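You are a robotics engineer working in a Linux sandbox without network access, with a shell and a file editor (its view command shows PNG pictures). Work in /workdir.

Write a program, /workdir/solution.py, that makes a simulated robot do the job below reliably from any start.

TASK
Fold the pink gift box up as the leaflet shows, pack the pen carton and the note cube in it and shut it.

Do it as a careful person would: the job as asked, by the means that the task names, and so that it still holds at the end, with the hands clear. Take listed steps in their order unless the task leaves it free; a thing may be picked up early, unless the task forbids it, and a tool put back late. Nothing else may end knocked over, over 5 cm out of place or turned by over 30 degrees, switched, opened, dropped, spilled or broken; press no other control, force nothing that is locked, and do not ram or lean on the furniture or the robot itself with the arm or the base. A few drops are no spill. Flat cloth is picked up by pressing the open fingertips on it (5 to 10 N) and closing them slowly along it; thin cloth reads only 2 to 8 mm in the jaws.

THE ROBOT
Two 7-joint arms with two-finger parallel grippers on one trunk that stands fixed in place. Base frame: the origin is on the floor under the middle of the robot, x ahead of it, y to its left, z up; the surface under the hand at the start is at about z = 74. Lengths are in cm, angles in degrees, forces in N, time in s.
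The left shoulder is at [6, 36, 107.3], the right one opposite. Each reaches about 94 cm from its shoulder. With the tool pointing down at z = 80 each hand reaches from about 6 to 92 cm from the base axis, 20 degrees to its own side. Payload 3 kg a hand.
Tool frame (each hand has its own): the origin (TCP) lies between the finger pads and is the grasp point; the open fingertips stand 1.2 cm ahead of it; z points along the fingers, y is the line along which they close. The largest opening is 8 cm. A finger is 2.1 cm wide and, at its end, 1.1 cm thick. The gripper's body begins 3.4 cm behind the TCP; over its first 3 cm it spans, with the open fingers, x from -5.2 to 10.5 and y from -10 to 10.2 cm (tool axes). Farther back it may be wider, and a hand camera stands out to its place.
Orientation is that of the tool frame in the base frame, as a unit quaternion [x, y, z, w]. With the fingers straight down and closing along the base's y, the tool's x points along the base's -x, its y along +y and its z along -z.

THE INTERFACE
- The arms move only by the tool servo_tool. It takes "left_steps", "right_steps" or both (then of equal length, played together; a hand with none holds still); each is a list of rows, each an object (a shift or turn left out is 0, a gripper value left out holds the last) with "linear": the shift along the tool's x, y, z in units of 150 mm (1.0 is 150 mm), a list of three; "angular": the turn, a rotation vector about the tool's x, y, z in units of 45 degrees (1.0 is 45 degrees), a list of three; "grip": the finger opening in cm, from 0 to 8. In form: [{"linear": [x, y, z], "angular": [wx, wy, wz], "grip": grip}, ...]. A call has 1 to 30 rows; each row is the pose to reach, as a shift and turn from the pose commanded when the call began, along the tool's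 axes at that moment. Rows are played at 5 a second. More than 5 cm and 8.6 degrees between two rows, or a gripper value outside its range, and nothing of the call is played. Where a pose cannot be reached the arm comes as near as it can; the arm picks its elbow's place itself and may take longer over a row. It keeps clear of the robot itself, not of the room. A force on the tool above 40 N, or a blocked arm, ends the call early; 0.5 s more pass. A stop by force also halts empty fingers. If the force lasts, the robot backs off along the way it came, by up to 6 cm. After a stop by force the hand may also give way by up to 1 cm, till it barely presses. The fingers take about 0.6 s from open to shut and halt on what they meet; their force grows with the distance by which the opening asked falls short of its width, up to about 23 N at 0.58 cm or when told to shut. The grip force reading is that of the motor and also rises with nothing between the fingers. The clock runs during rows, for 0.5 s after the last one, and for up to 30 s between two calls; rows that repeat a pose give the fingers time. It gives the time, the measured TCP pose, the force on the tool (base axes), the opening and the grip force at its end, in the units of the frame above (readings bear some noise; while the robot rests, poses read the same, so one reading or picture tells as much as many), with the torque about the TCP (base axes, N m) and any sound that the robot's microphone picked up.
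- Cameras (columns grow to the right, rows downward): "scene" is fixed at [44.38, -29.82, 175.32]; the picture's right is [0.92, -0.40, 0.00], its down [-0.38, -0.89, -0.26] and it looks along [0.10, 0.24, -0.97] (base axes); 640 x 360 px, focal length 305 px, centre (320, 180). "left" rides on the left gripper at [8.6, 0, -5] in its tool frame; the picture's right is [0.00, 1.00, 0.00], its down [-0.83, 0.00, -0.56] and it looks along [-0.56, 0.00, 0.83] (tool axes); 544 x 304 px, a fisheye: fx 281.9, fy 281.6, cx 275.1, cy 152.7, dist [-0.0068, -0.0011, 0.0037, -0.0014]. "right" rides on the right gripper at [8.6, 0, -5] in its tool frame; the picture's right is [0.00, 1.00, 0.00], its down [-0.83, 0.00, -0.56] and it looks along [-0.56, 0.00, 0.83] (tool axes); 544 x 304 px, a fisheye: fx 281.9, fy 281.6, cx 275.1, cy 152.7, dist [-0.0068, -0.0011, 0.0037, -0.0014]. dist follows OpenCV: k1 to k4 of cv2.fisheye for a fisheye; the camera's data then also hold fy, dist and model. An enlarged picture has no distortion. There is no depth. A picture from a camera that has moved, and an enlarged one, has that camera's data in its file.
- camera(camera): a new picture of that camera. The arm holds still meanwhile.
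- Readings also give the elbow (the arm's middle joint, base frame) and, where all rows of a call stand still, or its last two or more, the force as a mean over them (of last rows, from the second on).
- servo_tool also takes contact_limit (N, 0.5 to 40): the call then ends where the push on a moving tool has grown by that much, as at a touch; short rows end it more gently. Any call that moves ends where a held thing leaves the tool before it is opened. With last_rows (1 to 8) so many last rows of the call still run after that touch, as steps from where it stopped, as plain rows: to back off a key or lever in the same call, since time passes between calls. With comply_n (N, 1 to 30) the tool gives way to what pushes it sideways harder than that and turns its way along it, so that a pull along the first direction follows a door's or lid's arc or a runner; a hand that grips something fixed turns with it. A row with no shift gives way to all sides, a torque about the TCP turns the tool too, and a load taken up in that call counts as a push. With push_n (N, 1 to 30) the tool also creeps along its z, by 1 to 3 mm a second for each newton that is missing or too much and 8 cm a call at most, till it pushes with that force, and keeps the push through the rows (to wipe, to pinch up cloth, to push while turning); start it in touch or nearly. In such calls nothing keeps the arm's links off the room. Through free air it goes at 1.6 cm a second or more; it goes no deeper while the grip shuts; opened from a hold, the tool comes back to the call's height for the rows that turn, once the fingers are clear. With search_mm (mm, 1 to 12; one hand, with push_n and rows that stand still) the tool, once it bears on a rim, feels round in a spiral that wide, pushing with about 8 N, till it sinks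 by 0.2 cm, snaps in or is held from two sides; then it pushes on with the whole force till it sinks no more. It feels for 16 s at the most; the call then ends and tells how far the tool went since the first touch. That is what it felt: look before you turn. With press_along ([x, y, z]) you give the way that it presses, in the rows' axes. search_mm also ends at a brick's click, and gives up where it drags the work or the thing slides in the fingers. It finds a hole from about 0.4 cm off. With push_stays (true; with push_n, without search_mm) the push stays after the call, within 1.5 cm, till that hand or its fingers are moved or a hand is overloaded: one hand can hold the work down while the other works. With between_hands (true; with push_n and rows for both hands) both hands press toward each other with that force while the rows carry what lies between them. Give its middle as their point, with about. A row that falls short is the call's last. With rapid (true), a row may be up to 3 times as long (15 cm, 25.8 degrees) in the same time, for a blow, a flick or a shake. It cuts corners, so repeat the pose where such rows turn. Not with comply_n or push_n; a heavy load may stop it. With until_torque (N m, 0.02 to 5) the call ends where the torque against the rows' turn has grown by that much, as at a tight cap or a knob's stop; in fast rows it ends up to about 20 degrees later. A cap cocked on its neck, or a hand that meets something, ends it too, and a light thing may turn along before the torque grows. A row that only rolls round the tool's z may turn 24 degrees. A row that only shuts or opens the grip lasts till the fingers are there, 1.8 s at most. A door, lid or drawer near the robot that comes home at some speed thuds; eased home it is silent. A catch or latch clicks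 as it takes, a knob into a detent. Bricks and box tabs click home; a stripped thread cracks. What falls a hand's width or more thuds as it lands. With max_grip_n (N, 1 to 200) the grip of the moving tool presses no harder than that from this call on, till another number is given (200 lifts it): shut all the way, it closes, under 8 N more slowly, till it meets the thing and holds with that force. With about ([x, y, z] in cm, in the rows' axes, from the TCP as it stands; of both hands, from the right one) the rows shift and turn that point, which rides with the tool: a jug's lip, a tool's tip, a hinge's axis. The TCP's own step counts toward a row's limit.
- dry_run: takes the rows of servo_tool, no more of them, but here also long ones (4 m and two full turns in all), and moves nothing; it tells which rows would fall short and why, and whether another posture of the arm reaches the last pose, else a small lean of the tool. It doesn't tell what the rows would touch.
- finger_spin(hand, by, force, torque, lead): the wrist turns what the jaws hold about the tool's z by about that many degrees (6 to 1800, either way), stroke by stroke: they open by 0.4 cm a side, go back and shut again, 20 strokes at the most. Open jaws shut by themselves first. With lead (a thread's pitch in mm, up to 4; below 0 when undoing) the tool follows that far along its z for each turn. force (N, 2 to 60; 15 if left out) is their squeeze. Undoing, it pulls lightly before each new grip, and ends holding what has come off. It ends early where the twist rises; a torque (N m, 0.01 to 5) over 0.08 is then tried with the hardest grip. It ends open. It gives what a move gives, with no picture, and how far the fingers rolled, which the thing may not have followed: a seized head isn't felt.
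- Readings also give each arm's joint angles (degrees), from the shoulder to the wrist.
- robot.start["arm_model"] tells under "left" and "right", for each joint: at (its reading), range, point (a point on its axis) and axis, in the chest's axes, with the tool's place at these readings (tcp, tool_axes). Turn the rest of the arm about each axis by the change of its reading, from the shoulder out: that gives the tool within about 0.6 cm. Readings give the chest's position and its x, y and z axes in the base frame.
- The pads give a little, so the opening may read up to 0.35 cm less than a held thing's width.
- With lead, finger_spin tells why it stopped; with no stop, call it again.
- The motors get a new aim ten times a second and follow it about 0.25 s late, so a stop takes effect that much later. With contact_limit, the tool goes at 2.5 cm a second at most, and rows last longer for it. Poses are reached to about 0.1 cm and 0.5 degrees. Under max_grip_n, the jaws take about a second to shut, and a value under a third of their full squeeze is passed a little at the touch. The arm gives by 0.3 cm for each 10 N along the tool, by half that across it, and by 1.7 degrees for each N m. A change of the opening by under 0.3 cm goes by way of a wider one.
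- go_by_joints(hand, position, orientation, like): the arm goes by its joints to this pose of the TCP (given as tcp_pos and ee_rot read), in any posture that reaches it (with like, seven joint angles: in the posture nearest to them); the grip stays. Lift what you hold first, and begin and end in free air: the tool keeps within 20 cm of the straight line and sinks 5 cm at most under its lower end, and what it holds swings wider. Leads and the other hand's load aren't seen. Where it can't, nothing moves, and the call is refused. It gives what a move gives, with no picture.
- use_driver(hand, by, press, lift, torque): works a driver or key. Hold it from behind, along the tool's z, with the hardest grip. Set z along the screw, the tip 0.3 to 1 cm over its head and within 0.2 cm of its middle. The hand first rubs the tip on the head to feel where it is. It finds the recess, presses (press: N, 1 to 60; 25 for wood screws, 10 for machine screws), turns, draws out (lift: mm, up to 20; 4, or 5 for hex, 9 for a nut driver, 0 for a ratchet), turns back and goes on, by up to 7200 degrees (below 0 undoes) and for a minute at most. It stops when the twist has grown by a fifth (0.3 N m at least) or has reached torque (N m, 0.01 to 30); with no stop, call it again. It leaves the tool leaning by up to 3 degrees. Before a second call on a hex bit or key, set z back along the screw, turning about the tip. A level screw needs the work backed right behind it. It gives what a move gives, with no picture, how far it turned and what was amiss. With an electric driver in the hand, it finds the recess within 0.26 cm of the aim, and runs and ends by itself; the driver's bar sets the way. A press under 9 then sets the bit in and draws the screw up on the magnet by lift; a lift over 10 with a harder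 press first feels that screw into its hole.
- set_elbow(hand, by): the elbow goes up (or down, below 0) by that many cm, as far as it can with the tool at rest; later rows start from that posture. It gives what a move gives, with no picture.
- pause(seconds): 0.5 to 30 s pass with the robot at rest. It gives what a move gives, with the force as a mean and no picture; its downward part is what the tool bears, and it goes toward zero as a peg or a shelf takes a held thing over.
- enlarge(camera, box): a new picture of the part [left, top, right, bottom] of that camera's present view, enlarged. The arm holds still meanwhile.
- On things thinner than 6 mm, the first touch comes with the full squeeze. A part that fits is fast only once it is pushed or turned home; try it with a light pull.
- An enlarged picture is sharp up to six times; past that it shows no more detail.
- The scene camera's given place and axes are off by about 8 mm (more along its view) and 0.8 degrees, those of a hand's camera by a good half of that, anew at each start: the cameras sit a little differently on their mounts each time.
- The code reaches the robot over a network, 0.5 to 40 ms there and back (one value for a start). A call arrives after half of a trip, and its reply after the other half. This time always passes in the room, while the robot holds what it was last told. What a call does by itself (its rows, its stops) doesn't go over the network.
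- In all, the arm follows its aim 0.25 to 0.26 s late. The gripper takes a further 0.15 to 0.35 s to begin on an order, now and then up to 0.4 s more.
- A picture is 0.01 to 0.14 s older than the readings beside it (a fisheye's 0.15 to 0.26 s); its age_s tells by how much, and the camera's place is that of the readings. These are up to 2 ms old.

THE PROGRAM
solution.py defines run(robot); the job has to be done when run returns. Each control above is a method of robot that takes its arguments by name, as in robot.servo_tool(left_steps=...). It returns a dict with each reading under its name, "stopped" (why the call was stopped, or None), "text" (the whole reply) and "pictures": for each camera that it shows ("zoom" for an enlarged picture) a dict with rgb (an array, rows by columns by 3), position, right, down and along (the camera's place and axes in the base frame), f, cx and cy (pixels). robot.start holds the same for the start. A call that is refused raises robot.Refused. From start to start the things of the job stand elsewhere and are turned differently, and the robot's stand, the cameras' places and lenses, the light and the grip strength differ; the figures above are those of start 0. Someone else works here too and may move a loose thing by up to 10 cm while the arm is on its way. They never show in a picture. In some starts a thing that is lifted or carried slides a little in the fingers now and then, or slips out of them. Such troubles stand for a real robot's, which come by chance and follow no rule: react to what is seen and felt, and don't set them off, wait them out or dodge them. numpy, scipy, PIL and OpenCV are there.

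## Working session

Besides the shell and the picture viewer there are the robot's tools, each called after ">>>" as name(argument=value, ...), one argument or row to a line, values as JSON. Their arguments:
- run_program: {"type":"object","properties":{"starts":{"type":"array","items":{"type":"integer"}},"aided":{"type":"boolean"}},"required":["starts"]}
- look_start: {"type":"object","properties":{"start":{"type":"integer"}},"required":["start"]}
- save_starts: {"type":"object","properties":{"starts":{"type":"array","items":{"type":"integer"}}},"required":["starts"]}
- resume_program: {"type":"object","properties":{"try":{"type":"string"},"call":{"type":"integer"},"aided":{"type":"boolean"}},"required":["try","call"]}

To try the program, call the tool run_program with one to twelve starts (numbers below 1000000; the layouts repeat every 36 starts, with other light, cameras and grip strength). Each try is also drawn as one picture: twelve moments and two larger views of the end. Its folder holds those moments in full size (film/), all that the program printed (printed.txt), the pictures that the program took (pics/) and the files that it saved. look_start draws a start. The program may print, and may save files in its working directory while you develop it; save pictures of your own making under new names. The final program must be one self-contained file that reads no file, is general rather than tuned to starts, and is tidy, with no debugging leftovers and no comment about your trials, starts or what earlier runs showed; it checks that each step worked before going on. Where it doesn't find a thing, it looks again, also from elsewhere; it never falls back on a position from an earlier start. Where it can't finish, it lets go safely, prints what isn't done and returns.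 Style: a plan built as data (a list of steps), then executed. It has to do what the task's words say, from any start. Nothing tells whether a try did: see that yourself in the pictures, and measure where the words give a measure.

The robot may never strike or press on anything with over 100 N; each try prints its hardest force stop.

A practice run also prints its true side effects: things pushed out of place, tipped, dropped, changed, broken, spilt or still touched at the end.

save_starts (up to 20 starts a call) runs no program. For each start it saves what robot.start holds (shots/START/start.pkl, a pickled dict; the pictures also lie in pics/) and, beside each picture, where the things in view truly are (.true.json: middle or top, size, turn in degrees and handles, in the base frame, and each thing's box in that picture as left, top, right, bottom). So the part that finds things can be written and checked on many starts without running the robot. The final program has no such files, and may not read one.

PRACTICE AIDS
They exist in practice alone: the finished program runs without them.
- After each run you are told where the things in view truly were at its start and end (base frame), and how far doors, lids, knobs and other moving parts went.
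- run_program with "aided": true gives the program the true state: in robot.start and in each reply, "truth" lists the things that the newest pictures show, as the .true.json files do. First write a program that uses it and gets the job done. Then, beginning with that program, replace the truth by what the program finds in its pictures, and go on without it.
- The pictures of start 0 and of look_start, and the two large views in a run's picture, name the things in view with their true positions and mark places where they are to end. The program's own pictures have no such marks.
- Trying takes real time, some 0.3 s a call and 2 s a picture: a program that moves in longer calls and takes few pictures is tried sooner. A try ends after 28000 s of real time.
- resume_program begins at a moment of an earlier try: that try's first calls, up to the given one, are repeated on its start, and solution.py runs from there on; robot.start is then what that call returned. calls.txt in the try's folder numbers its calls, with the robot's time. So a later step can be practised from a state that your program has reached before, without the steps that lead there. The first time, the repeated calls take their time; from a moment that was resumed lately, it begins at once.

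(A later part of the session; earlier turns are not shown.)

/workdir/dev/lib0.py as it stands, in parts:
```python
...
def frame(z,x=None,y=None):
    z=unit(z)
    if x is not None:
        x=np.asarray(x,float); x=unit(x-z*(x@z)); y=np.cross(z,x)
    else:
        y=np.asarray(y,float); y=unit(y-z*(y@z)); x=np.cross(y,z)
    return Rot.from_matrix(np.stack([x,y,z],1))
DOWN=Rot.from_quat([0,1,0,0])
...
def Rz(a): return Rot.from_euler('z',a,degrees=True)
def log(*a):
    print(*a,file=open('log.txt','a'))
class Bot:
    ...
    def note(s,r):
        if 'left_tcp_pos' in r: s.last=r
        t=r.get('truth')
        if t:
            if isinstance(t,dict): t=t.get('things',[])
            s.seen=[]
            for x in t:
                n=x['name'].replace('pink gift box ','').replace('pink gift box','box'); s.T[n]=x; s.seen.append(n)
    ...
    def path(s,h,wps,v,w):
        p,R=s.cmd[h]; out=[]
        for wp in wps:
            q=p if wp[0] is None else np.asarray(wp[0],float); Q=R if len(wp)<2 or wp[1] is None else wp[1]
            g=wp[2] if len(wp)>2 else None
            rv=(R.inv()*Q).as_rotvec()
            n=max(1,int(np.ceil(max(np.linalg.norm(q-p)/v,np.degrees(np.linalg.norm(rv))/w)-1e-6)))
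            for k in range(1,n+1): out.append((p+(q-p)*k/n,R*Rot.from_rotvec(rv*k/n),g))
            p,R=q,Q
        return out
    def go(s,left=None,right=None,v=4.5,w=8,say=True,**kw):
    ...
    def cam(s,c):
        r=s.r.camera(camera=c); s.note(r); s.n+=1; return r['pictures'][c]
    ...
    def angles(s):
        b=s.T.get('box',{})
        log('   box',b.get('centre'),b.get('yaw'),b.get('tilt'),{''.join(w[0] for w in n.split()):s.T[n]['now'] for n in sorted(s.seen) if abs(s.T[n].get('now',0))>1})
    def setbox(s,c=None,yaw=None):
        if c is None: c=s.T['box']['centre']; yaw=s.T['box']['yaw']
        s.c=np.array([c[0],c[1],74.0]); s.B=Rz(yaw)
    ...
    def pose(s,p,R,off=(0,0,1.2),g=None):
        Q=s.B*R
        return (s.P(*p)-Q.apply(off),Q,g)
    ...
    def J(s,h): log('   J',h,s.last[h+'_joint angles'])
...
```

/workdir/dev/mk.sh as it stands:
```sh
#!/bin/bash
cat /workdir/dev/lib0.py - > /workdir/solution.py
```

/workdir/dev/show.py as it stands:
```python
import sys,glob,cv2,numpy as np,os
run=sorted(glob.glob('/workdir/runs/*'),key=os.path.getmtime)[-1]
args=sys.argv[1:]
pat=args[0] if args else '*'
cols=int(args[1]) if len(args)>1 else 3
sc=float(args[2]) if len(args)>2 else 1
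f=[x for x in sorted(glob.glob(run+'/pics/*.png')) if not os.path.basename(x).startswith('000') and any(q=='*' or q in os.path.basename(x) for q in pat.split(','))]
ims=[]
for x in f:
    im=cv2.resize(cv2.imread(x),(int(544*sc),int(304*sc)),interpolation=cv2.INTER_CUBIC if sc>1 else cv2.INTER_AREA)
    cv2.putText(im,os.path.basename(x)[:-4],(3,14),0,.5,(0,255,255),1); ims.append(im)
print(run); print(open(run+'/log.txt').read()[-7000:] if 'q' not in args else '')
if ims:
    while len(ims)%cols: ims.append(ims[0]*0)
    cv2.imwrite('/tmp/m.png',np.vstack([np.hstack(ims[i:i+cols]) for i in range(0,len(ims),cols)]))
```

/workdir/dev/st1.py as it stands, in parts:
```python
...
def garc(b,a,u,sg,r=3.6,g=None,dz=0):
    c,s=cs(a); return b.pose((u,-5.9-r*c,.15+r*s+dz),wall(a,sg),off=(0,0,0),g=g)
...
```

View /workdir/runs/024_start8/film.png

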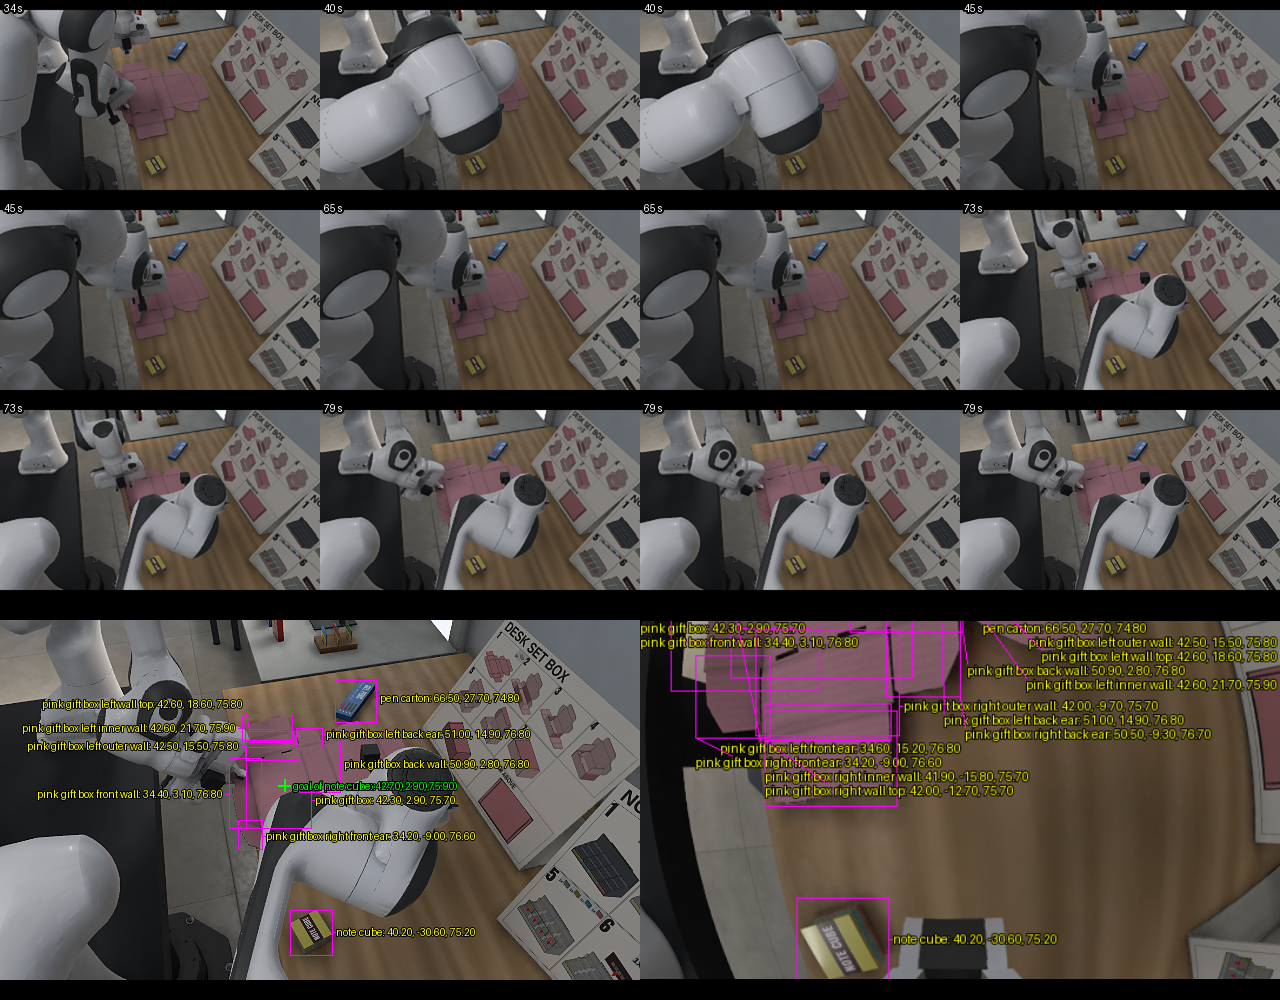

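```bash
cd /workdir; python3 - <<'E'
s=open('dev/lib0.py').read()
s=s.replace('''            rv=(R.inv()*Q).as_rotvec()
            n=max(1,int(np.ceil(max(np.linalg.norm(q-p)/v,np.degrees(np.linalg.norm(rv))/w)-1e-6)))
            for k in range(1,n+1): out.append((p+(q-p)*k/n,R*Rot.from_rotvec(rv*k/n),g))
''','''            a,c=split(h,R),split(h,Q); d=c-a
            n=max(1,int(np.ceil(max(np.linalg.norm(q-p)/v,np.linalg.norm(d)/w)-1e-6)))
            while True:
                Rs=[join(a+d*k/n) for k in range(n+1)]
                if max((x.inv()*y).magnitude() for x,y in zip(Rs,Rs[1:]))<np.radians(8.5): break
                n+=1
            for k in range(1,n+1): out.append((p+(q-p)*k/n,Rs[k],g))
''')
s=s.replace('''def log(*a):''','''def split(h,R):
    z=R.apply([0,0,1]); ax=np.cross([0,0,-1],z); n=np.linalg.norm(ax)
    t=ax/n*np.degrees(np.arctan2(n,-z[2])) if n>1e-9 else np.zeros(3)
    x=(Rot.from_rotvec(-t,degrees=True)*R).apply([1,0,0]); psi=np.degrees(np.arctan2(x[1],-x[0]))
    lo=-125 if h=='left' else -235
    return np.array([t[0],t[1],(psi-lo)%360+lo])
def join(a): return Rot.from_rotvec([a[0],a[1],0],degrees=True)*Rz(-a[2])*DOWN
def log(*a):''')
open('dev/lib0.py','w').write(s)
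E
cat dev/st1.py - <<'E' | dev/mk.sh
def run(robot):
    b=Bot(robot); b.setbox([42.5,2.9,0],-91)
    b.go(left=[garc(b,84,-2.5,-1,9,g=5),garc(b,84,-2.5,-1)],right=[b.pose((30,-5,20),D,g=8)],v=3); b.go(left=[garc(b,84,-2.5,-1,g=0)]*5); b.cam('right'); b.angles()
    b.go(left=[garc(b,60,-2.5,-1,dz=2),garc(b,45,-2.5,-1,dz=6)]); b.angles(); b.J('left')
    b.setbox([46,12,0],-180)
    b.go(left=[garc(b,45,-2.5,-1,dz=10)],right=[b.pose((0,38,16),frame([0,-1,-.3],x=[1,0,0]))],w=5); b.cam('right'); b.angles(); b.J('left'); b.J('right')
    b.note(robot.pause(seconds=4)); b.angles(); log(b.last['left_contact_force'],b.last['left_moment'])
    b.go(left=[garc(b,60,-2.5,-1,dz=2),garc(b,80,-2.5,-1,dz=.2)]); b.go(left=[garc(b,80,-2.5,-1,g=4)]*5); b.cam('left'); b.angles()
E
```

```text
(no output)
```

>>> resume_program(
  try="024_start8",
  call=24,
  aided=true,
)

```text
start 8: the program ran to its end; ended at 88 s after 10 calls; force stops 0; side effects: none; picture: runs/025_start8/film.png
truly, at the start (base frame, cm): pink gift box middle [44.5, 6.1, 74.1], turned -93.0 degrees; pen carton middle [66.5, 27.7, 74.8], turned -132.0 degrees; pink gift box inside top [44.9, 6.1, 74.3], turned -93.0 degrees; note cube middle [40.2, -30.6, 75.2], turned 105.0 degrees; pink gift box right back ear middle [52.4, -6.4, 74.1], turned to 0.0 degrees (shut 90.0, open 0.0); pink gift box right inner wall middle [43.6, -12.6, 74.1], turned to 0.0 degrees (shut 90.0, open 0.0); pink gift box right lid wing middle [61.3, -5.5, 74.1], turned to 0.0 degrees (shut 90.0, open 0.0); pink gift box right wall top middle [43.7, -9.6, 74.1], turned to 0.0 degrees (shut 90.0, open 0.0); pink gift box right outer wall middle [43.9, -6.5, 74.1], turned to -0.0 degrees (shut 90.0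, open 0.0); pink gift box left inner wall middle [45.5, 24.8, 74.1], turned to 0.0 degrees (shut 90.0, open 0.0); pink gift box left back ear middle [53.6, 17.8, 74.1], turned to 0.0 degrees (shut 90.0, open 0.0); pink gift box left wall top middle [45.3, 21.8, 74.1], turned to 0.0 degrees (shut 90.0, open 0.0); pink gift box back wall middle [53.2, 5.7, 74.1], turned to -0.0 degrees (shut 90.0, open 0.0); pink gift box left lid wing middle [62.3, 15.9, 74.1], turned to 0.0 degrees (shut 90.0, open 0.0); pink gift box left outer wall middle [45.2, 18.7, 74.1], turned to -0.0 degrees (shut 90.0, open 0.0); pink gift box lid middle [61.7, 5.3, 74.1], turned to -0.0 degrees (shut 90.0, open 0.0)
truly, at the end (base frame, cm): pink gift box middle [46.2, 11.9, 74.2], turned 180.0 degrees; pen carton middle [66.5, 27.7, 74.8], turned -132.0 degrees; pink gift box inside top [46.2, 11.5, 74.3], turned 180.0 degrees; note cube middle [40.2, -30.6, 75.2], turned 105.0 degrees; pink gift box front wall middle [46.2, 18.3, 76.8], turned to 80.4 degrees (shut 90.0, open 0.0); pink gift box left front ear middle [58.3, 18.3, 76.7], turned to -1.0 degrees (shut 90.0, open 0.0); pink gift box left outer wall middle [58.8, 11.9, 74.2], turned to 0.4 degrees (shut 90.0, open 0.0); pink gift box right front ear middle [34.1, 18.3, 76.7], turned to -1.0 degrees (shut 90.0, open 0.0); pink gift box left wall top middle [61.9, 11.9, 74.2], turned to 0.0 degrees (shut 90.0, open 0.0); pink gift box back wall middle [46.2, 3.2, 74.2], turned to -0.0 degrees (shut 90.0, open 0.0); pink gift box right outer wall middle [33.6, 11.9, 74.2], turned to 0.0 degrees (shut 90.0, open 0.0); pink gift box left inner wall middle [64.9, 11.9, 74.2], turned to -0.0 degrees (shut 90.0, open 0.0); pink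 gift box left back ear middle [58.3, 3.4, 74.2], turned to 0.6 degrees (shut 90.0, open 0.0); pink gift box right wall top middle [30.5, 11.9, 74.2], turned to 0.0 degrees (shut 90.0, open 0.0); pink gift box right back ear middle [34.1, 3.4, 74.2], turned to 0.2 degrees (shut 90.0, open 0.0); pink gift box tuck flap middle [46.2, -13.4, 74.2], turned to 0.2 degrees (shut 90.0, open 0.0)
truly, parts that move: pink gift box right back ear turns from 90 (shut) to 0 (open) degrees: 0 at the start, 0 to 0.2 on the way, 0.2 at the end; pink gift box right inner wall turns from 90 (shut) to 0 (open) degrees: 0 at the start, 0 to 0 on the way, 0 at the end; pink gift box right lid wing turns from 90 (shut) to 0 (open) degrees: 0 at the start, 0 to 0 on the way, 0 at the end; pink gift box right wall top turns from 90 (shut) to 0 (open) degrees: 0 at the start, 0 to 0 on the way, 0 at the end; pink gift box right outer wall turns from 90 (shut) to 0 (open) degrees: -0 at the start, -0 to 0.4 on the way, 0 at the end; pink gift box left inner wall turns from 90 (shut) to 0 (open) degrees: 0 at the start, 0 to 0 on the way, -0 at the end; pink gift box left back ear turns from 90 (shut) to 0 (open) degrees: 0 at the start, 0 to 0.6 on the way, 0.6 at the end; pink gift box left wall top turns from 90 (shut) to 0 (open) degrees: 0 at the start, 0 to 0 on the way, 0 at the end
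```

```bash
cd /workdir; python3 dev/show.py '*' 2 1.2
```

```text
/workdir/runs/025_start8
#1 l tip=[-2.41 -6.07  2.68] e=0.19 F=[ 0.6 -0.8  0.6] g=4.93 r tip=[29.95 -5.03 20.02] e=0.06 F=[ 0.3  0.7 -0.2] g=8.01
#2 l tip=[-2.4  -6.07  2.69] e=0.20 F=[-0.9 -0.7  0.5] g=0.28
   box [42.6, 3.0, 74.2] -91.0 0 {'fw': 84.0}
#4 l tip=[-2.36 -7.53  7.98] e=0.20 F=[-0.2 -0.8 -0.5] g=0.28
   box [42.7, 3.0, 80.4] -91.0 2 {'fw': 47.2}
   J left [38.7, 9.7, 15.3, 152.8, -108.2, 38.8, 64.3]
#5 l tip=[-2.4  -7.47 11.86] e=0.18 F=[ 0.1 -0.2 -1.3] g=0.28 r tip=[ 0.14 37.93 16.02] e=0.16 F=[-0.4 -0.1 -0.1] g=8.01
   box [46.1, 11.7, 84.0] -180.0 1 {'fw': 46.1}
   J left [-46.1, 48.4, 50.2, 117.2, -162.7, -32.6, -21.1]
   J right [-102.7, 83.0, 71.8, 150.2, -20.9, 40.4, -3.8]
   box [46.1, 11.7, 84.0] -180.0 1 {'fw': 46.1}
[-0.1, -0.4, -1.1] [0.09, -0.01, -0.02]
#7 l tip=[-2.55 -6.31  2.84] e=0.14 F=[ 0.1 -0.3  0.2] g=0.28
#8 l tip=[-2.56 -6.22  2.63] e=0.17 F=[ 0.2  0.3 -1.3] g=3.96
   box [46.2, 11.9, 74.2] 180.0 0 {'fw': 80.4}
```

View /tmp/m.png

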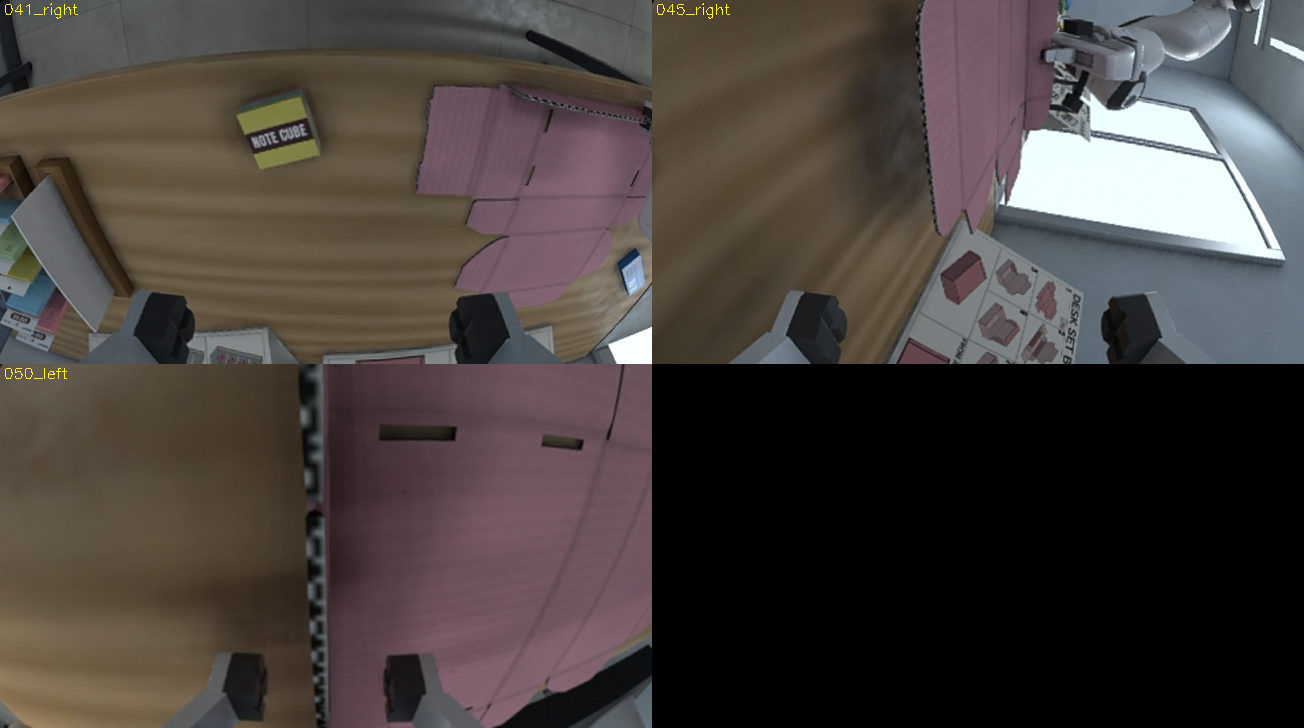

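```bash
cd /workdir; ls; ls dev; cat dev/lib0.py
```

```text
dev
pics
runs
shots
solution.py
start0
ik.py
lib0.py
mk.sh
show.py
st1.py
util.py
import cv2, json, numpy as np, os
from scipy.spatial.transform import Rotation as Rot, Slerp
np.set_printoptions(precision=2,suppress=True,linewidth=200)
def unit(v):
    v=np.asarray(v,float); return v/np.linalg.norm(v)
def frame(z,x=None,y=None):
    z=unit(z)
    if x is not None:
        x=np.asarray(x,float); x=unit(x-z*(x@z)); y=np.cross(z,x)
    else:
        y=np.asarray(y,float); y=unit(y-z*(y@z)); x=np.cross(y,z)
    return Rot.from_matrix(np.stack([x,y,z],1))
DOWN=Rot.from_quat([0,1,0,0])
def Rx(a): return Rot.from_euler('x',a,degrees=True)
def Ry(a): return Rot.from_euler('y',a,degrees=True)
def Rz(a): return Rot.from_euler('z',a,degrees=True)
def split(h,R):
    z=R.apply([0,0,1]); ax=np.cross([0,0,-1],z); n=np.linalg.norm(ax)
    t=ax/n*np.degrees(np.arctan2(n,-z[2])) if n>1e-9 else np.zeros(3)
    x=(Rot.from_rotvec(-t,degrees=True)*R).apply([1,0,0]); psi=np.degrees(np.arctan2(x[1],-x[0]))
    lo=-125 if h=='left' else -235
    return np.array([t[0],t[1],(psi-lo)%360+lo])
def join(a): return Rot.from_rotvec([a[0],a[1],0],degrees=True)*Rz(-a[2])*DOWN
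def log(*a):
    print(*a,file=open('log.txt','a'))
class Bot:
    def __init__(s,robot):
        s.r=robot; s.last=robot.start; s.n=0; s.T={}; s.off={'left':(0,0,1.2),'right':(0,0,1.2)}; s.B=Rz(0); s.c=np.zeros(3)
        s.cmd={h:s.meas(h) for h in ('left','right')}
        s.note(robot.start)
    def note(s,r):
        if 'left_tcp_pos' in r: s.last=r
        t=r.get('truth')
        if t:
            if isinstance(t,dict): t=t.get('things',[])
            s.seen=[]
            for x in t:
                n=x['name'].replace('pink gift box ','').replace('pink gift box','box'); s.T[n]=x; s.seen.append(n)
    def meas(s,h):
        return np.array(s.last[h+'_tcp_pos']),Rot.from_quat(s.last[h+'_ee_rot'])
    def path(s,h,wps,v,w):
        p,R=s.cmd[h]; out=[]
        for wp in wps:
            q=p if wp[0] is None else np.asarray(wp[0],float); Q=R if len(wp)<2 or wp[1] is None else wp[1]
            g=wp[2] if len(wp)>2 else None
            a,c=split(h,R),split(h,Q); d=c-a
            n=max(1,int(np.ceil(max(np.linalg.norm(q-p)/v,np.linalg.norm(d)/w)-1e-6)))
            while True:
                Rs=[join(a+d*k/n) for k in range(n+1)]
                if max((x.inv()*y).magnitude() for x,y in zip(Rs,Rs[1:]))<np.radians(8.5): break
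                n+=1
            for k in range(1,n+1): out.append((p+(q-p)*k/n,Rs[k],g))
            p,R=q,Q
        return out
    def go(s,left=None,right=None,v=4.5,w=8,say=True,**kw):
        P={h:s.path(h,x,v,w) for h,x in (('left',left),('right',right)) if x}
        n=max(len(x) for x in P.values())
        for x in P.values(): x+= [x[-1]]*(n-len(x))
        for i in range(0,n,30):
            a={}
            for h,x in P.items():
                p,R=s.cmd[h]; rows=[]
                for q,Q,g in x[i:i+30]:
                    row={'linear':(R.inv().apply(q-p)/15).tolist(),'angular':((R.inv()*Q).as_rotvec(degrees=True)/45).tolist()}
                    if g is not None: row['grip']=float(g)
                    rows.append(row)
                a[h+'_steps']=rows
            r=s.r.servo_tool(**a,**kw); s.note(r); s.n+=1
            for h,x in P.items():
                s.cmd[h]=x[i:i+30][-1][:2]
                short='short by' in r['text'] or 'approached' in r['text']
                if r['stopped'] or short or 'push_n' in kw or 'comply_n' in kw: s.cmd[h]=s.meas(h)
            if say or r['stopped'] or short:
                msg=[l[:110] for l in r['text'].split('\n') if not l.startswith(('time_s','left_','right_','chest','left joints','right joints','stops so far'))]
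                msg=['TOUCH' if 'as much as was asked' in m else m for m in msg]
                log(f"#{s.n}",*[f"{h[0]} tip={s.tip(h,s.off[h])} e={np.linalg.norm(s.meas(h)[0]-s.cmd[h][0]):.2f} F={s.B.inv().apply(r[h+'_contact_force']).round(1)} g={r[h+'_finger_gap']}" for h in P],*msg)
            if 'passed its limit' in r['text']: raise SystemExit
            if r['stopped'] or short: return r
        return r
    def cam(s,c):
        r=s.r.camera(camera=c); s.note(r); s.n+=1; return r['pictures'][c]
    def zoom(s,c,box):
        r=s.r.enlarge(camera=c,box=[int(b) for b in box]); s.note(r); s.n+=1; return r['pictures']['zoom']
    def zoomat(s,c,P,size,pic=None):
        p=pic or s.r.start['pictures'][c]
        d=np.array(P)-p['position']; z=d@p['along']; u=p['cx']+p['f']*(d@p['right'])/z; v=p['cy']+p['f']*(d@p['down'])/z
        h=p['f']*size/z/2; w=h*16/9
        return s.zoom(c,[max(0,u-w),max(0,v-h),min(640,u+w),min(360,v+h)])
    def angles(s):
        b=s.T.get('box',{})
        log('   box',b.get('centre'),b.get('yaw'),b.get('tilt'),{''.join(w[0] for w in n.split()):s.T[n]['now'] for n in sorted(s.seen) if abs(s.T[n].get('now',0))>1})
    def setbox(s,c=None,yaw=None):
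        if c is None: c=s.T['box']['centre']; yaw=s.T['box']['yaw']
        s.c=np.array([c[0],c[1],74.0]); s.B=Rz(yaw)
    def P(s,u,v,z): return s.c+s.B.apply([u,v,z])
    def pose(s,p,R,off=(0,0,1.2),g=None):
        Q=s.B*R
        return (s.P(*p)-Q.apply(off),Q,g)
    def tip(s,h,off=(0,0,1.2)):
        p,R=s.meas(h); return s.B.inv().apply(p+R.apply(off)-s.c)
    def rel(s,h,d,g=None):
        return (s.cmd[h][0]+s.B.apply(d),None,g)
    def jump(s,h,pose,like=None):
        kw={'like':[float(x) for x in like]} if like is not None else {}
        r=s.r.go_by_joints(hand=h,position=[float(x) for x in pose[0]],orientation=[float(x) for x in pose[1].as_quat()],**kw)
        s.note(r); s.n+=1; s.cmd[h]=s.meas(h); log(f'#{s.n} jump',h,r[h+'_joint angles'],r['stopped'] or '')
    def press(s,h,p,R,g,depth=.35):
        s.go(**{h:[s.pose((p[0],p[1],p[2]+4),R,g=g),s.pose((p[0],p[1],p[2]+1.2),R)]},say=False)
        s.go(**{h:[s.pose((p[0],p[1],p[2]-1),R)]},v=.4,contact_limit=3,say=False)
        s.go(**{h:[s.rel(h,(0,0,-depth))]*3})
    def J(s,h): log('   J',h,s.last[h+'_joint angles'])
def cs(a): return np.cos(np.radians(a)),np.sin(np.radians(a))
D=frame([0,0,-1],x=[0,-1,0])
def side(sg,pit):
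    c,s=cs(pit); return frame([-sg*c,0,-s],x=[0,0,1])
def front(pit):
    c,s=cs(pit); return frame([0,c,-s],x=[0,0,1])
```

```bash
cd /workdir; cat dev/st1.py; cat dev/mk.sh; cat dev/show.py; cat dev/util.py; cat dev/ik.py
```

```text
def away(lean): 
    c,s=cs(lean); return frame([0,-s,-c],x=[0,1,0])
def vert(x): return frame([0,0,-1],x=[x[0],x[1],0])
def wall(a,sg=1):
    c,s=cs(a); return frame([0,c,-s],x=[sg,0,0])
def farc(b,a,p0,s=1.3,d=0,u=0):
    p=p0 if a<100 else p0+(a-100)*.3; c,sn=cs(a); w=np.array([-c,sn]); n=np.array([-sn,-c]); cp,sp=cs(p); t=np.array([cp,-sp]); x=np.array([sp,cp])
    H=np.array([-5.9,.15])+(.15+d)*n
    q=H+5.5*w+s*t-1.05*x if a<p else H+(5.5-s)*w+1.05*x*np.clip((a-p-90)/5,-1,1)
    return b.pose((u,q[0],q[1]),front(p))
def garc(b,a,u,sg,r=3.6,g=None,dz=0):
    c,s=cs(a); return b.pose((u,-5.9-r*c,.15+r*s+dz),wall(a,sg),off=(0,0,0),g=g)
def stageA1(b):
    b.go(left=[b.pose((-13,8,12),vert((-1,0)),g=6),b.pose((-8,8,10),vert((0,1))),b.pose((0,2,6),away(20))],
         right=[b.pose((16,0,14),vert((1,0)),g=0),b.pose((12,-14,12),vert((.5,1))),b.pose((3,-14,6),front(45))],say=False); b.J('left'); b.J('right')
def stageA2(b):
    b.press('left',(0,0,.7),away(20),6,.8); b.angles()
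    b.go(right=[b.pose((0,-13.2,2),front(45)),b.pose((0,-13.2,-2),front(45)),farc(b,0,45,d=.3)],v=2)
    b.go(right=[farc(b,a,45) for a in range(0,46,5)]+[farc(b,a,45-(a-45)/5) for a in range(50,101,5)]+[(None,)]*2); b.angles()
    b.go(right=[farc(b,a,35) for a in range(100,40,-10)]+[b.pose((0,-12.5,4),front(40))]); b.angles()
    b.go(left=[b.rel('left',(0,0,1.5))],say=False)
    b.go(left=[b.pose((-8,3,10),away(10),g=0),b.pose((-14,-3,12),vert((-1,0)))],right=[b.pose((4,-14,10),front(60),g=4),garc(b,52,7.5,1,9)],say=False); b.J('right')
    b.go(right=[garc(b,52,7.5,1)],v=1.5); b.go(right=[garc(b,52,7.5,1,g=0)]*5); b.angles()
    b.go(right=[garc(b,a,7.5,1,dz=.15) for a in np.linspace(52,120,11)]+[(None,)]); b.angles()
    def edge(a,d=0):
        c,s=cs(a); return b.pose((-7.5,-5.9-5.5*c,.15+5.5*s-.15*c+d),vert((-1,0)))
    b.go(left=[edge(120,4),edge(120,1)]); b.go(left=[edge(120)]*2,v=.4); b.angles()
    b.go(right=[garc(b,120,7.5,1,g=2.5)]*4+[garc(b,120,7.5,1,9),b.pose((14,-3,12),vert((1,0)))],v=2); b.angles()
    b.go(left=[edge(a) for a in range(120,169,4)]+[(None,)]*15); b.angles()
    b.go(left=[edge(a) for a in range(168,89,-6)]+[edge(90,3)]); b.angles()
def stageA3(b):
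    def edge(a,d=0):
        c,s=cs(a); return b.pose((-7.5,-5.9-5.5*c-.45,.15+5.5*s-.15*c-.15+d),vert((-1,0)))
    b.go(left=[edge(120,4),edge(120,1)]); b.go(left=[edge(120)]*2,v=.4); b.angles()
    b.go(right=[garc(b,120,7.5,1,g=2.5)]*4+[garc(b,120,7.5,1,9),b.pose((14,-3,12),vert((1,0)))],v=2); b.angles()
    b.go(left=[edge(a) for a in range(120,145,4)]+[(None,)]); b.angles()
    b.note(b.r.pause(seconds=20)); log(b.last['left_contact_force']); b.angles()
    b.go(left=[edge(a) for a in range(144,89,-6)]+[edge(90,3)]); b.angles()
def stageB1(b):
    b.go(left=[garc(b,82,-3,-1,9,g=5),garc(b,82,-3,-1)],right=[b.pose((26,10,16),side(1,60),g=0),b.pose((16,25,8),side(1,35))],v=3); b.go(left=[garc(b,82,-3,-1,g=0)]*5); b.cam('right'); b.angles()
    for a in (65,50,40):
        b.go(left=[garc(b,a,-3,-1,dz=.3 if a>45 else 1)]*2); b.angles()
#!/bin/bash
cat /workdir/dev/lib0.py - > /workdir/solution.py
import sys,glob,cv2,numpy as np,os
run=sorted(glob.glob('/workdir/runs/*'),key=os.path.getmtime)[-1]
args=sys.argv[1:]
pat=args[0] if args else '*'
cols=int(args[1]) if len(args)>1 else 3
sc=float(args[2]) if len(args)>2 else 1
f=[x for x in sorted(glob.glob(run+'/pics/*.png')) if not os.path.basename(x).startswith('000') and any(q=='*' or q in os.path.basename(x) for q in pat.split(','))]
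ims=[]
for x in f:
    im=cv2.resize(cv2.imread(x),(int(544*sc),int(304*sc)),interpolation=cv2.INTER_CUBIC if sc>1 else cv2.INTER_AREA)
    cv2.putText(im,os.path.basename(x)[:-4],(3,14),0,.5,(0,255,255),1); ims.append(im)
print(run); print(open(run+'/log.txt').read()[-7000:] if 'q' not in args else '')
if ims:
    while len(ims)%cols: ims.append(ims[0]*0)
    cv2.imwrite('/tmp/m.png',np.vstack([np.hstack(ims[i:i+cols]) for i in range(0,len(ims),cols)]))
import cv2,numpy as np,pickle,json
def project(p,P):
    d=np.asarray(P,float)-np.asarray(p['position'])
    x=d@np.asarray(p['right']);y=d@np.asarray(p['down']);z=d@np.asarray(p['along'])
    if p.get('model')=='fisheye':
        r=np.hypot(x,y)+1e-9; th=np.arctan2(r,z);k=p['dist']
        td=th*(1+k[0]*th**2+k[1]*th**4+k[2]*th**6+k[3]*th**8)
        return np.stack([p['cx']+p['f']*td*x/r,p['cy']+p['fy']*td*y/r],-1),th<1.3
    zz=np.maximum(z,1e-3)
    return np.stack([p['cx']+p['f']*x/zz,p['cy']+p['f']*y/zz],-1),z>0
def rect(p,P):
    uv,ok=project(p,P)
    uv[~ok]=-100
    return cv2.remap(p['rgb'],(uv[...,0]-.5).astype('f4'),(uv[...,1]-.5).astype('f4'),cv2.INTER_CUBIC)
def truth(i):
    d={}
    for c in ['scene','left','right']:
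        for t in json.load(open(f'/workdir/shots/{i}/pics/000_{c}.true.json'))['things']:
            d[t['name']]=t
    return d
def start(i): return pickle.load(open(f'/workdir/shots/{i}/start.pkl','rb'))
def loadpic(path):
    p=json.load(open(path.replace('.png','.json')))
    p['rgb']=cv2.imread(path)[:,:,::-1].copy()
    return p
import numpy as np,pickle
from scipy.spatial.transform import Rotation as Rot
from scipy.optimize import least_squares
S=pickle.load(open('/workdir/shots/0/start.pkl','rb'))
M=S['arm_model']; CH=np.array([0,0,107.3])
def rod(a,t):
    K=np.array([[0,-a[2],a[1]],[a[2],0,-a[0]],[-a[1],a[0],0]]); return np.eye(3)+np.sin(t)*K+(1-np.cos(t))*K@K
def fk(h,q):
    m=M[h]; R=np.eye(3); t=np.zeros(3); pts=[]; ax=[]
    for i in range(7):
        a=np.array(m['axis'][i]); a=a/np.linalg.norm(a); p=np.array(m['point'][i])
        pts.append(R@p+t+CH); ax.append(R@a)
        r=rod(a,np.radians(q[i]-m['at'][i])); t=R@(p-r@p)+t; R=R@r
    return R@np.array(m['tcp'])+t+CH,R@np.array(m['tool_axes']).T,np.array(pts),np.array(ax)
def step(h,q,p,R,n=30,null=.3):
    rg=np.array(M[h]['range'],float); mid=rg.mean(1); half=(rg[:,1]-rg[:,0])/2; q=np.array(q,float)
    for k in range(n):
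        P,Q,pts,ax=fk(h,q)
        e=np.r_[(p-P)/30,Rot.from_matrix(R@Q.T).as_rotvec()]
        J=np.vstack([np.cross(ax,P-pts).T/30,ax.T]); Jp=J.T@np.linalg.inv(J@J.T+1e-3*np.eye(6))
        x=(q-mid)/half; g=-x**7*null
        dq=Jp@e+(np.eye(7)-np.linalg.pinv(J)@J)@g
        q=np.clip(q+np.degrees(np.clip(dq,-.2,.2)),rg[:,0]+2,rg[:,1]-2)
    P,Q,pts,ax=fk(h,q)
    return q,np.linalg.norm(P-p),np.degrees(Rot.from_matrix(R@Q.T).magnitude()),pts
def follow(h,poses,q=None):
    q=M[h]['at'] if q is None else q; out=[]
    for p,R in poses:
        P,Q,_,_=fk(h,q); rv=Rot.from_matrix(Q.T@R.as_matrix()).as_rotvec()
        for k in range(1,9): q,e,a,pts=step(h,q,P+(p-P)*k/8,Q@Rot.from_rotvec(rv*k/8).as_matrix(),4 if k<8 else 15)
        out.append((q,e,a,pts))
    return out
```

```bash
cd /workdir; cat solution.py | tail -40; ls runs; cat shots/8/pics/000_scene.true.json | python3 -m json.tool | head -150
```

```text
def garc(b,a,u,sg,r=3.6,g=None,dz=0):
    c,s=cs(a); return b.pose((u,-5.9-r*c,.15+r*s+dz),wall(a,sg),off=(0,0,0),g=g)
def stageA1(b):
    b.go(left=[b.pose((-13,8,12),vert((-1,0)),g=6),b.pose((-8,8,10),vert((0,1))),b.pose((0,2,6),away(20))],
         right=[b.pose((16,0,14),vert((1,0)),g=0),b.pose((12,-14,12),vert((.5,1))),b.pose((3,-14,6),front(45))],say=False); b.J('left'); b.J('right')
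def stageA2(b):
    b.press('left',(0,0,.7),away(20),6,.8); b.angles()
    b.go(right=[b.pose((0,-13.2,2),front(45)),b.pose((0,-13.2,-2),front(45)),farc(b,0,45,d=.3)],v=2)
    b.go(right=[farc(b,a,45) for a in range(0,46,5)]+[farc(b,a,45-(a-45)/5) for a in range(50,101,5)]+[(None,)]*2); b.angles()
    b.go(right=[farc(b,a,35) for a in range(100,40,-10)]+[b.pose((0,-12.5,4),front(40))]); b.angles()
    b.go(left=[b.rel('left',(0,0,1.5))],say=False)
    b.go(left=[b.pose((-8,3,10),away(10),g=0),b.pose((-14,-3,12),vert((-1,0)))],right=[b.pose((4,-14,10),front(60),g=4),garc(b,52,7.5,1,9)],say=False); b.J('right')
    b.go(right=[garc(b,52,7.5,1)],v=1.5); b.go(right=[garc(b,52,7.5,1,g=0)]*5); b.angles()
    b.go(right=[garc(b,a,7.5,1,dz=.15) for a in np.linspace(52,120,11)]+[(None,)]); b.angles()
    def edge(a,d=0):
        c,s=cs(a); return b.pose((-7.5,-5.9-5.5*c,.15+5.5*s-.15*c+d),vert((-1,0)))
    b.go(left=[edge(120,4),edge(120,1)]); b.go(left=[edge(120)]*2,v=.4); b.angles()
    b.go(right=[garc(b,120,7.5,1,g=2.5)]*4+[garc(b,120,7.5,1,9),b.pose((14,-3,12),vert((1,0)))],v=2); b.angles()
    b.go(left=[edge(a) for a in range(120,169,4)]+[(None,)]*15); b.angles()
    b.go(left=[edge(a) for a in range(168,89,-6)]+[edge(90,3)]); b.angles()
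def stageA3(b):
    def edge(a,d=0):
        c,s=cs(a); return b.pose((-7.5,-5.9-5.5*c-.45,.15+5.5*s-.15*c-.15+d),vert((-1,0)))
    b.go(left=[edge(120,4),edge(120,1)]); b.go(left=[edge(120)]*2,v=.4); b.angles()
    b.go(right=[garc(b,120,7.5,1,g=2.5)]*4+[garc(b,120,7.5,1,9),b.pose((14,-3,12),vert((1,0)))],v=2); b.angles()
    b.go(left=[edge(a) for a in range(120,145,4)]+[(None,)]); b.angles()
    b.note(b.r.pause(seconds=20)); log(b.last['left_contact_force']); b.angles()
    b.go(left=[edge(a) for a in range(144,89,-6)]+[edge(90,3)]); b.angles()
def stageB1(b):
    b.go(left=[garc(b,82,-3,-1,9,g=5),garc(b,82,-3,-1)],right=[b.pose((26,10,16),side(1,60),g=0),b.pose((16,25,8),side(1,35))],v=3); b.go(left=[garc(b,82,-3,-1,g=0)]*5); b.cam('right'); b.angles()
    for a in (65,50,40):
        b.go(left=[garc(b,a,-3,-1,dz=.3 if a>45 else 1)]*2); b.angles()
def run(robot):
    b=Bot(robot); b.setbox([42.5,2.9,0],-91)
    b.go(left=[garc(b,84,-2.5,-1,9,g=5),garc(b,84,-2.5,-1)],right=[b.pose((30,-5,20),D,g=8)],v=3); b.go(left=[garc(b,84,-2.5,-1,g=0)]*5); b.cam('right'); b.angles()
    b.go(left=[garc(b,60,-2.5,-1,dz=2),garc(b,45,-2.5,-1,dz=6)]); b.angles(); b.J('left')
    b.setbox([46,12,0],-180)
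    b.go(left=[garc(b,45,-2.5,-1,dz=10)],right=[b.pose((0,38,16),frame([0,-1,-.3],x=[1,0,0]))],w=5); b.cam('right'); b.angles(); b.J('left'); b.J('right')
    b.note(robot.pause(seconds=4)); b.angles(); log(b.last['left_contact_force'],b.last['left_moment'])
    b.go(left=[garc(b,60,-2.5,-1,dz=2),garc(b,80,-2.5,-1,dz=.2)]); b.go(left=[garc(b,80,-2.5,-1,g=4)]*5); b.cam('left'); b.angles()
003_start8
004_start11
005_start11
006_start11
007_start8
008_start8
009_start8
010_start8
011_start14
012_start14
013_start8
014_start8
015_start8
016_start8
017_start8
018_start8
019_start8
020_start8
021_start8
022_start8
023_start8
024_start8
025_start8
{
    "time_s": 0.0,
    "things": [
        {
            "name": "pink gift box",
            "centre": [
                44.5,
                6.1,
                74.1
            ],
            "size": [
                19.6,
                11.8,
                0.3
            ],
            "yaw": -93.0,
            "tilt": 0,
            "foot_top_z": [
                74.0,
                74.3
            ],
            "box": [
                255,
                124,
                326,
                197
            ]
        },
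        {
            "name": "pen carton",
            "centre": [
                66.5,
                27.7,
                74.8
            ],
            "size": [
                15.0,
                4.2,
                1.7
            ],
            "yaw": -132.0,
            "tilt": 0,
            "foot_top_z": [
                74.0,
                75.7
            ],
            "box": [
                335,
                70,
                357,
                102
            ]
        },
        {
            "name": "pink gift box inside",
            "top": [
                44.9,
                6.1,
                74.3
            ],
            "size": [
                15.2,
                9.1
            ],
            "yaw": -93.0
        },
        {
            "name": "note cube",
            "centre": [
                40.2,
                -30.6,
                75.2
            ],
            "size": [
                5.1,
                5.1,
                2.4
            ],
            "yaw": 105.0,
            "tilt": 0,
            "foot_top_z": [
                74.0,
                76.4
            ],
            "box": [
                290,
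                290,
                332,
                335
            ]
        },
        {
            "name": "pink gift box right back ear",
            "centre": [
                52.4,
                -6.4,
                74.1
            ],
            "handles": [
                [
                    51.9,
                    -8.5,
                    74.1
                ]
            ],
            "moves": "turns",
            "axis": [
                -1.0,
                0.05,
                0.0
            ],
            "pivot": [
                52.8,
                -3.8,
                74.1
            ],
            "now": 0.0,
            "shut_open": [
                90.0,
                0.0
            ],
            "box": [
                327,
                182,
                353,
                206
            ]
        },
        {
            "name": "pink gift box right inner wall",
            "centre": [
                43.6,
                -12.6,
                74.1
            ],
            "handles": [
                [
                    43.5,
                    -14.5,
                    74.1
                ]
            ],
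            "moves": "turns",
            "axis": [
                -1.0,
                0.05,
                0.0
            ],
            "pivot": [
                43.7,
```

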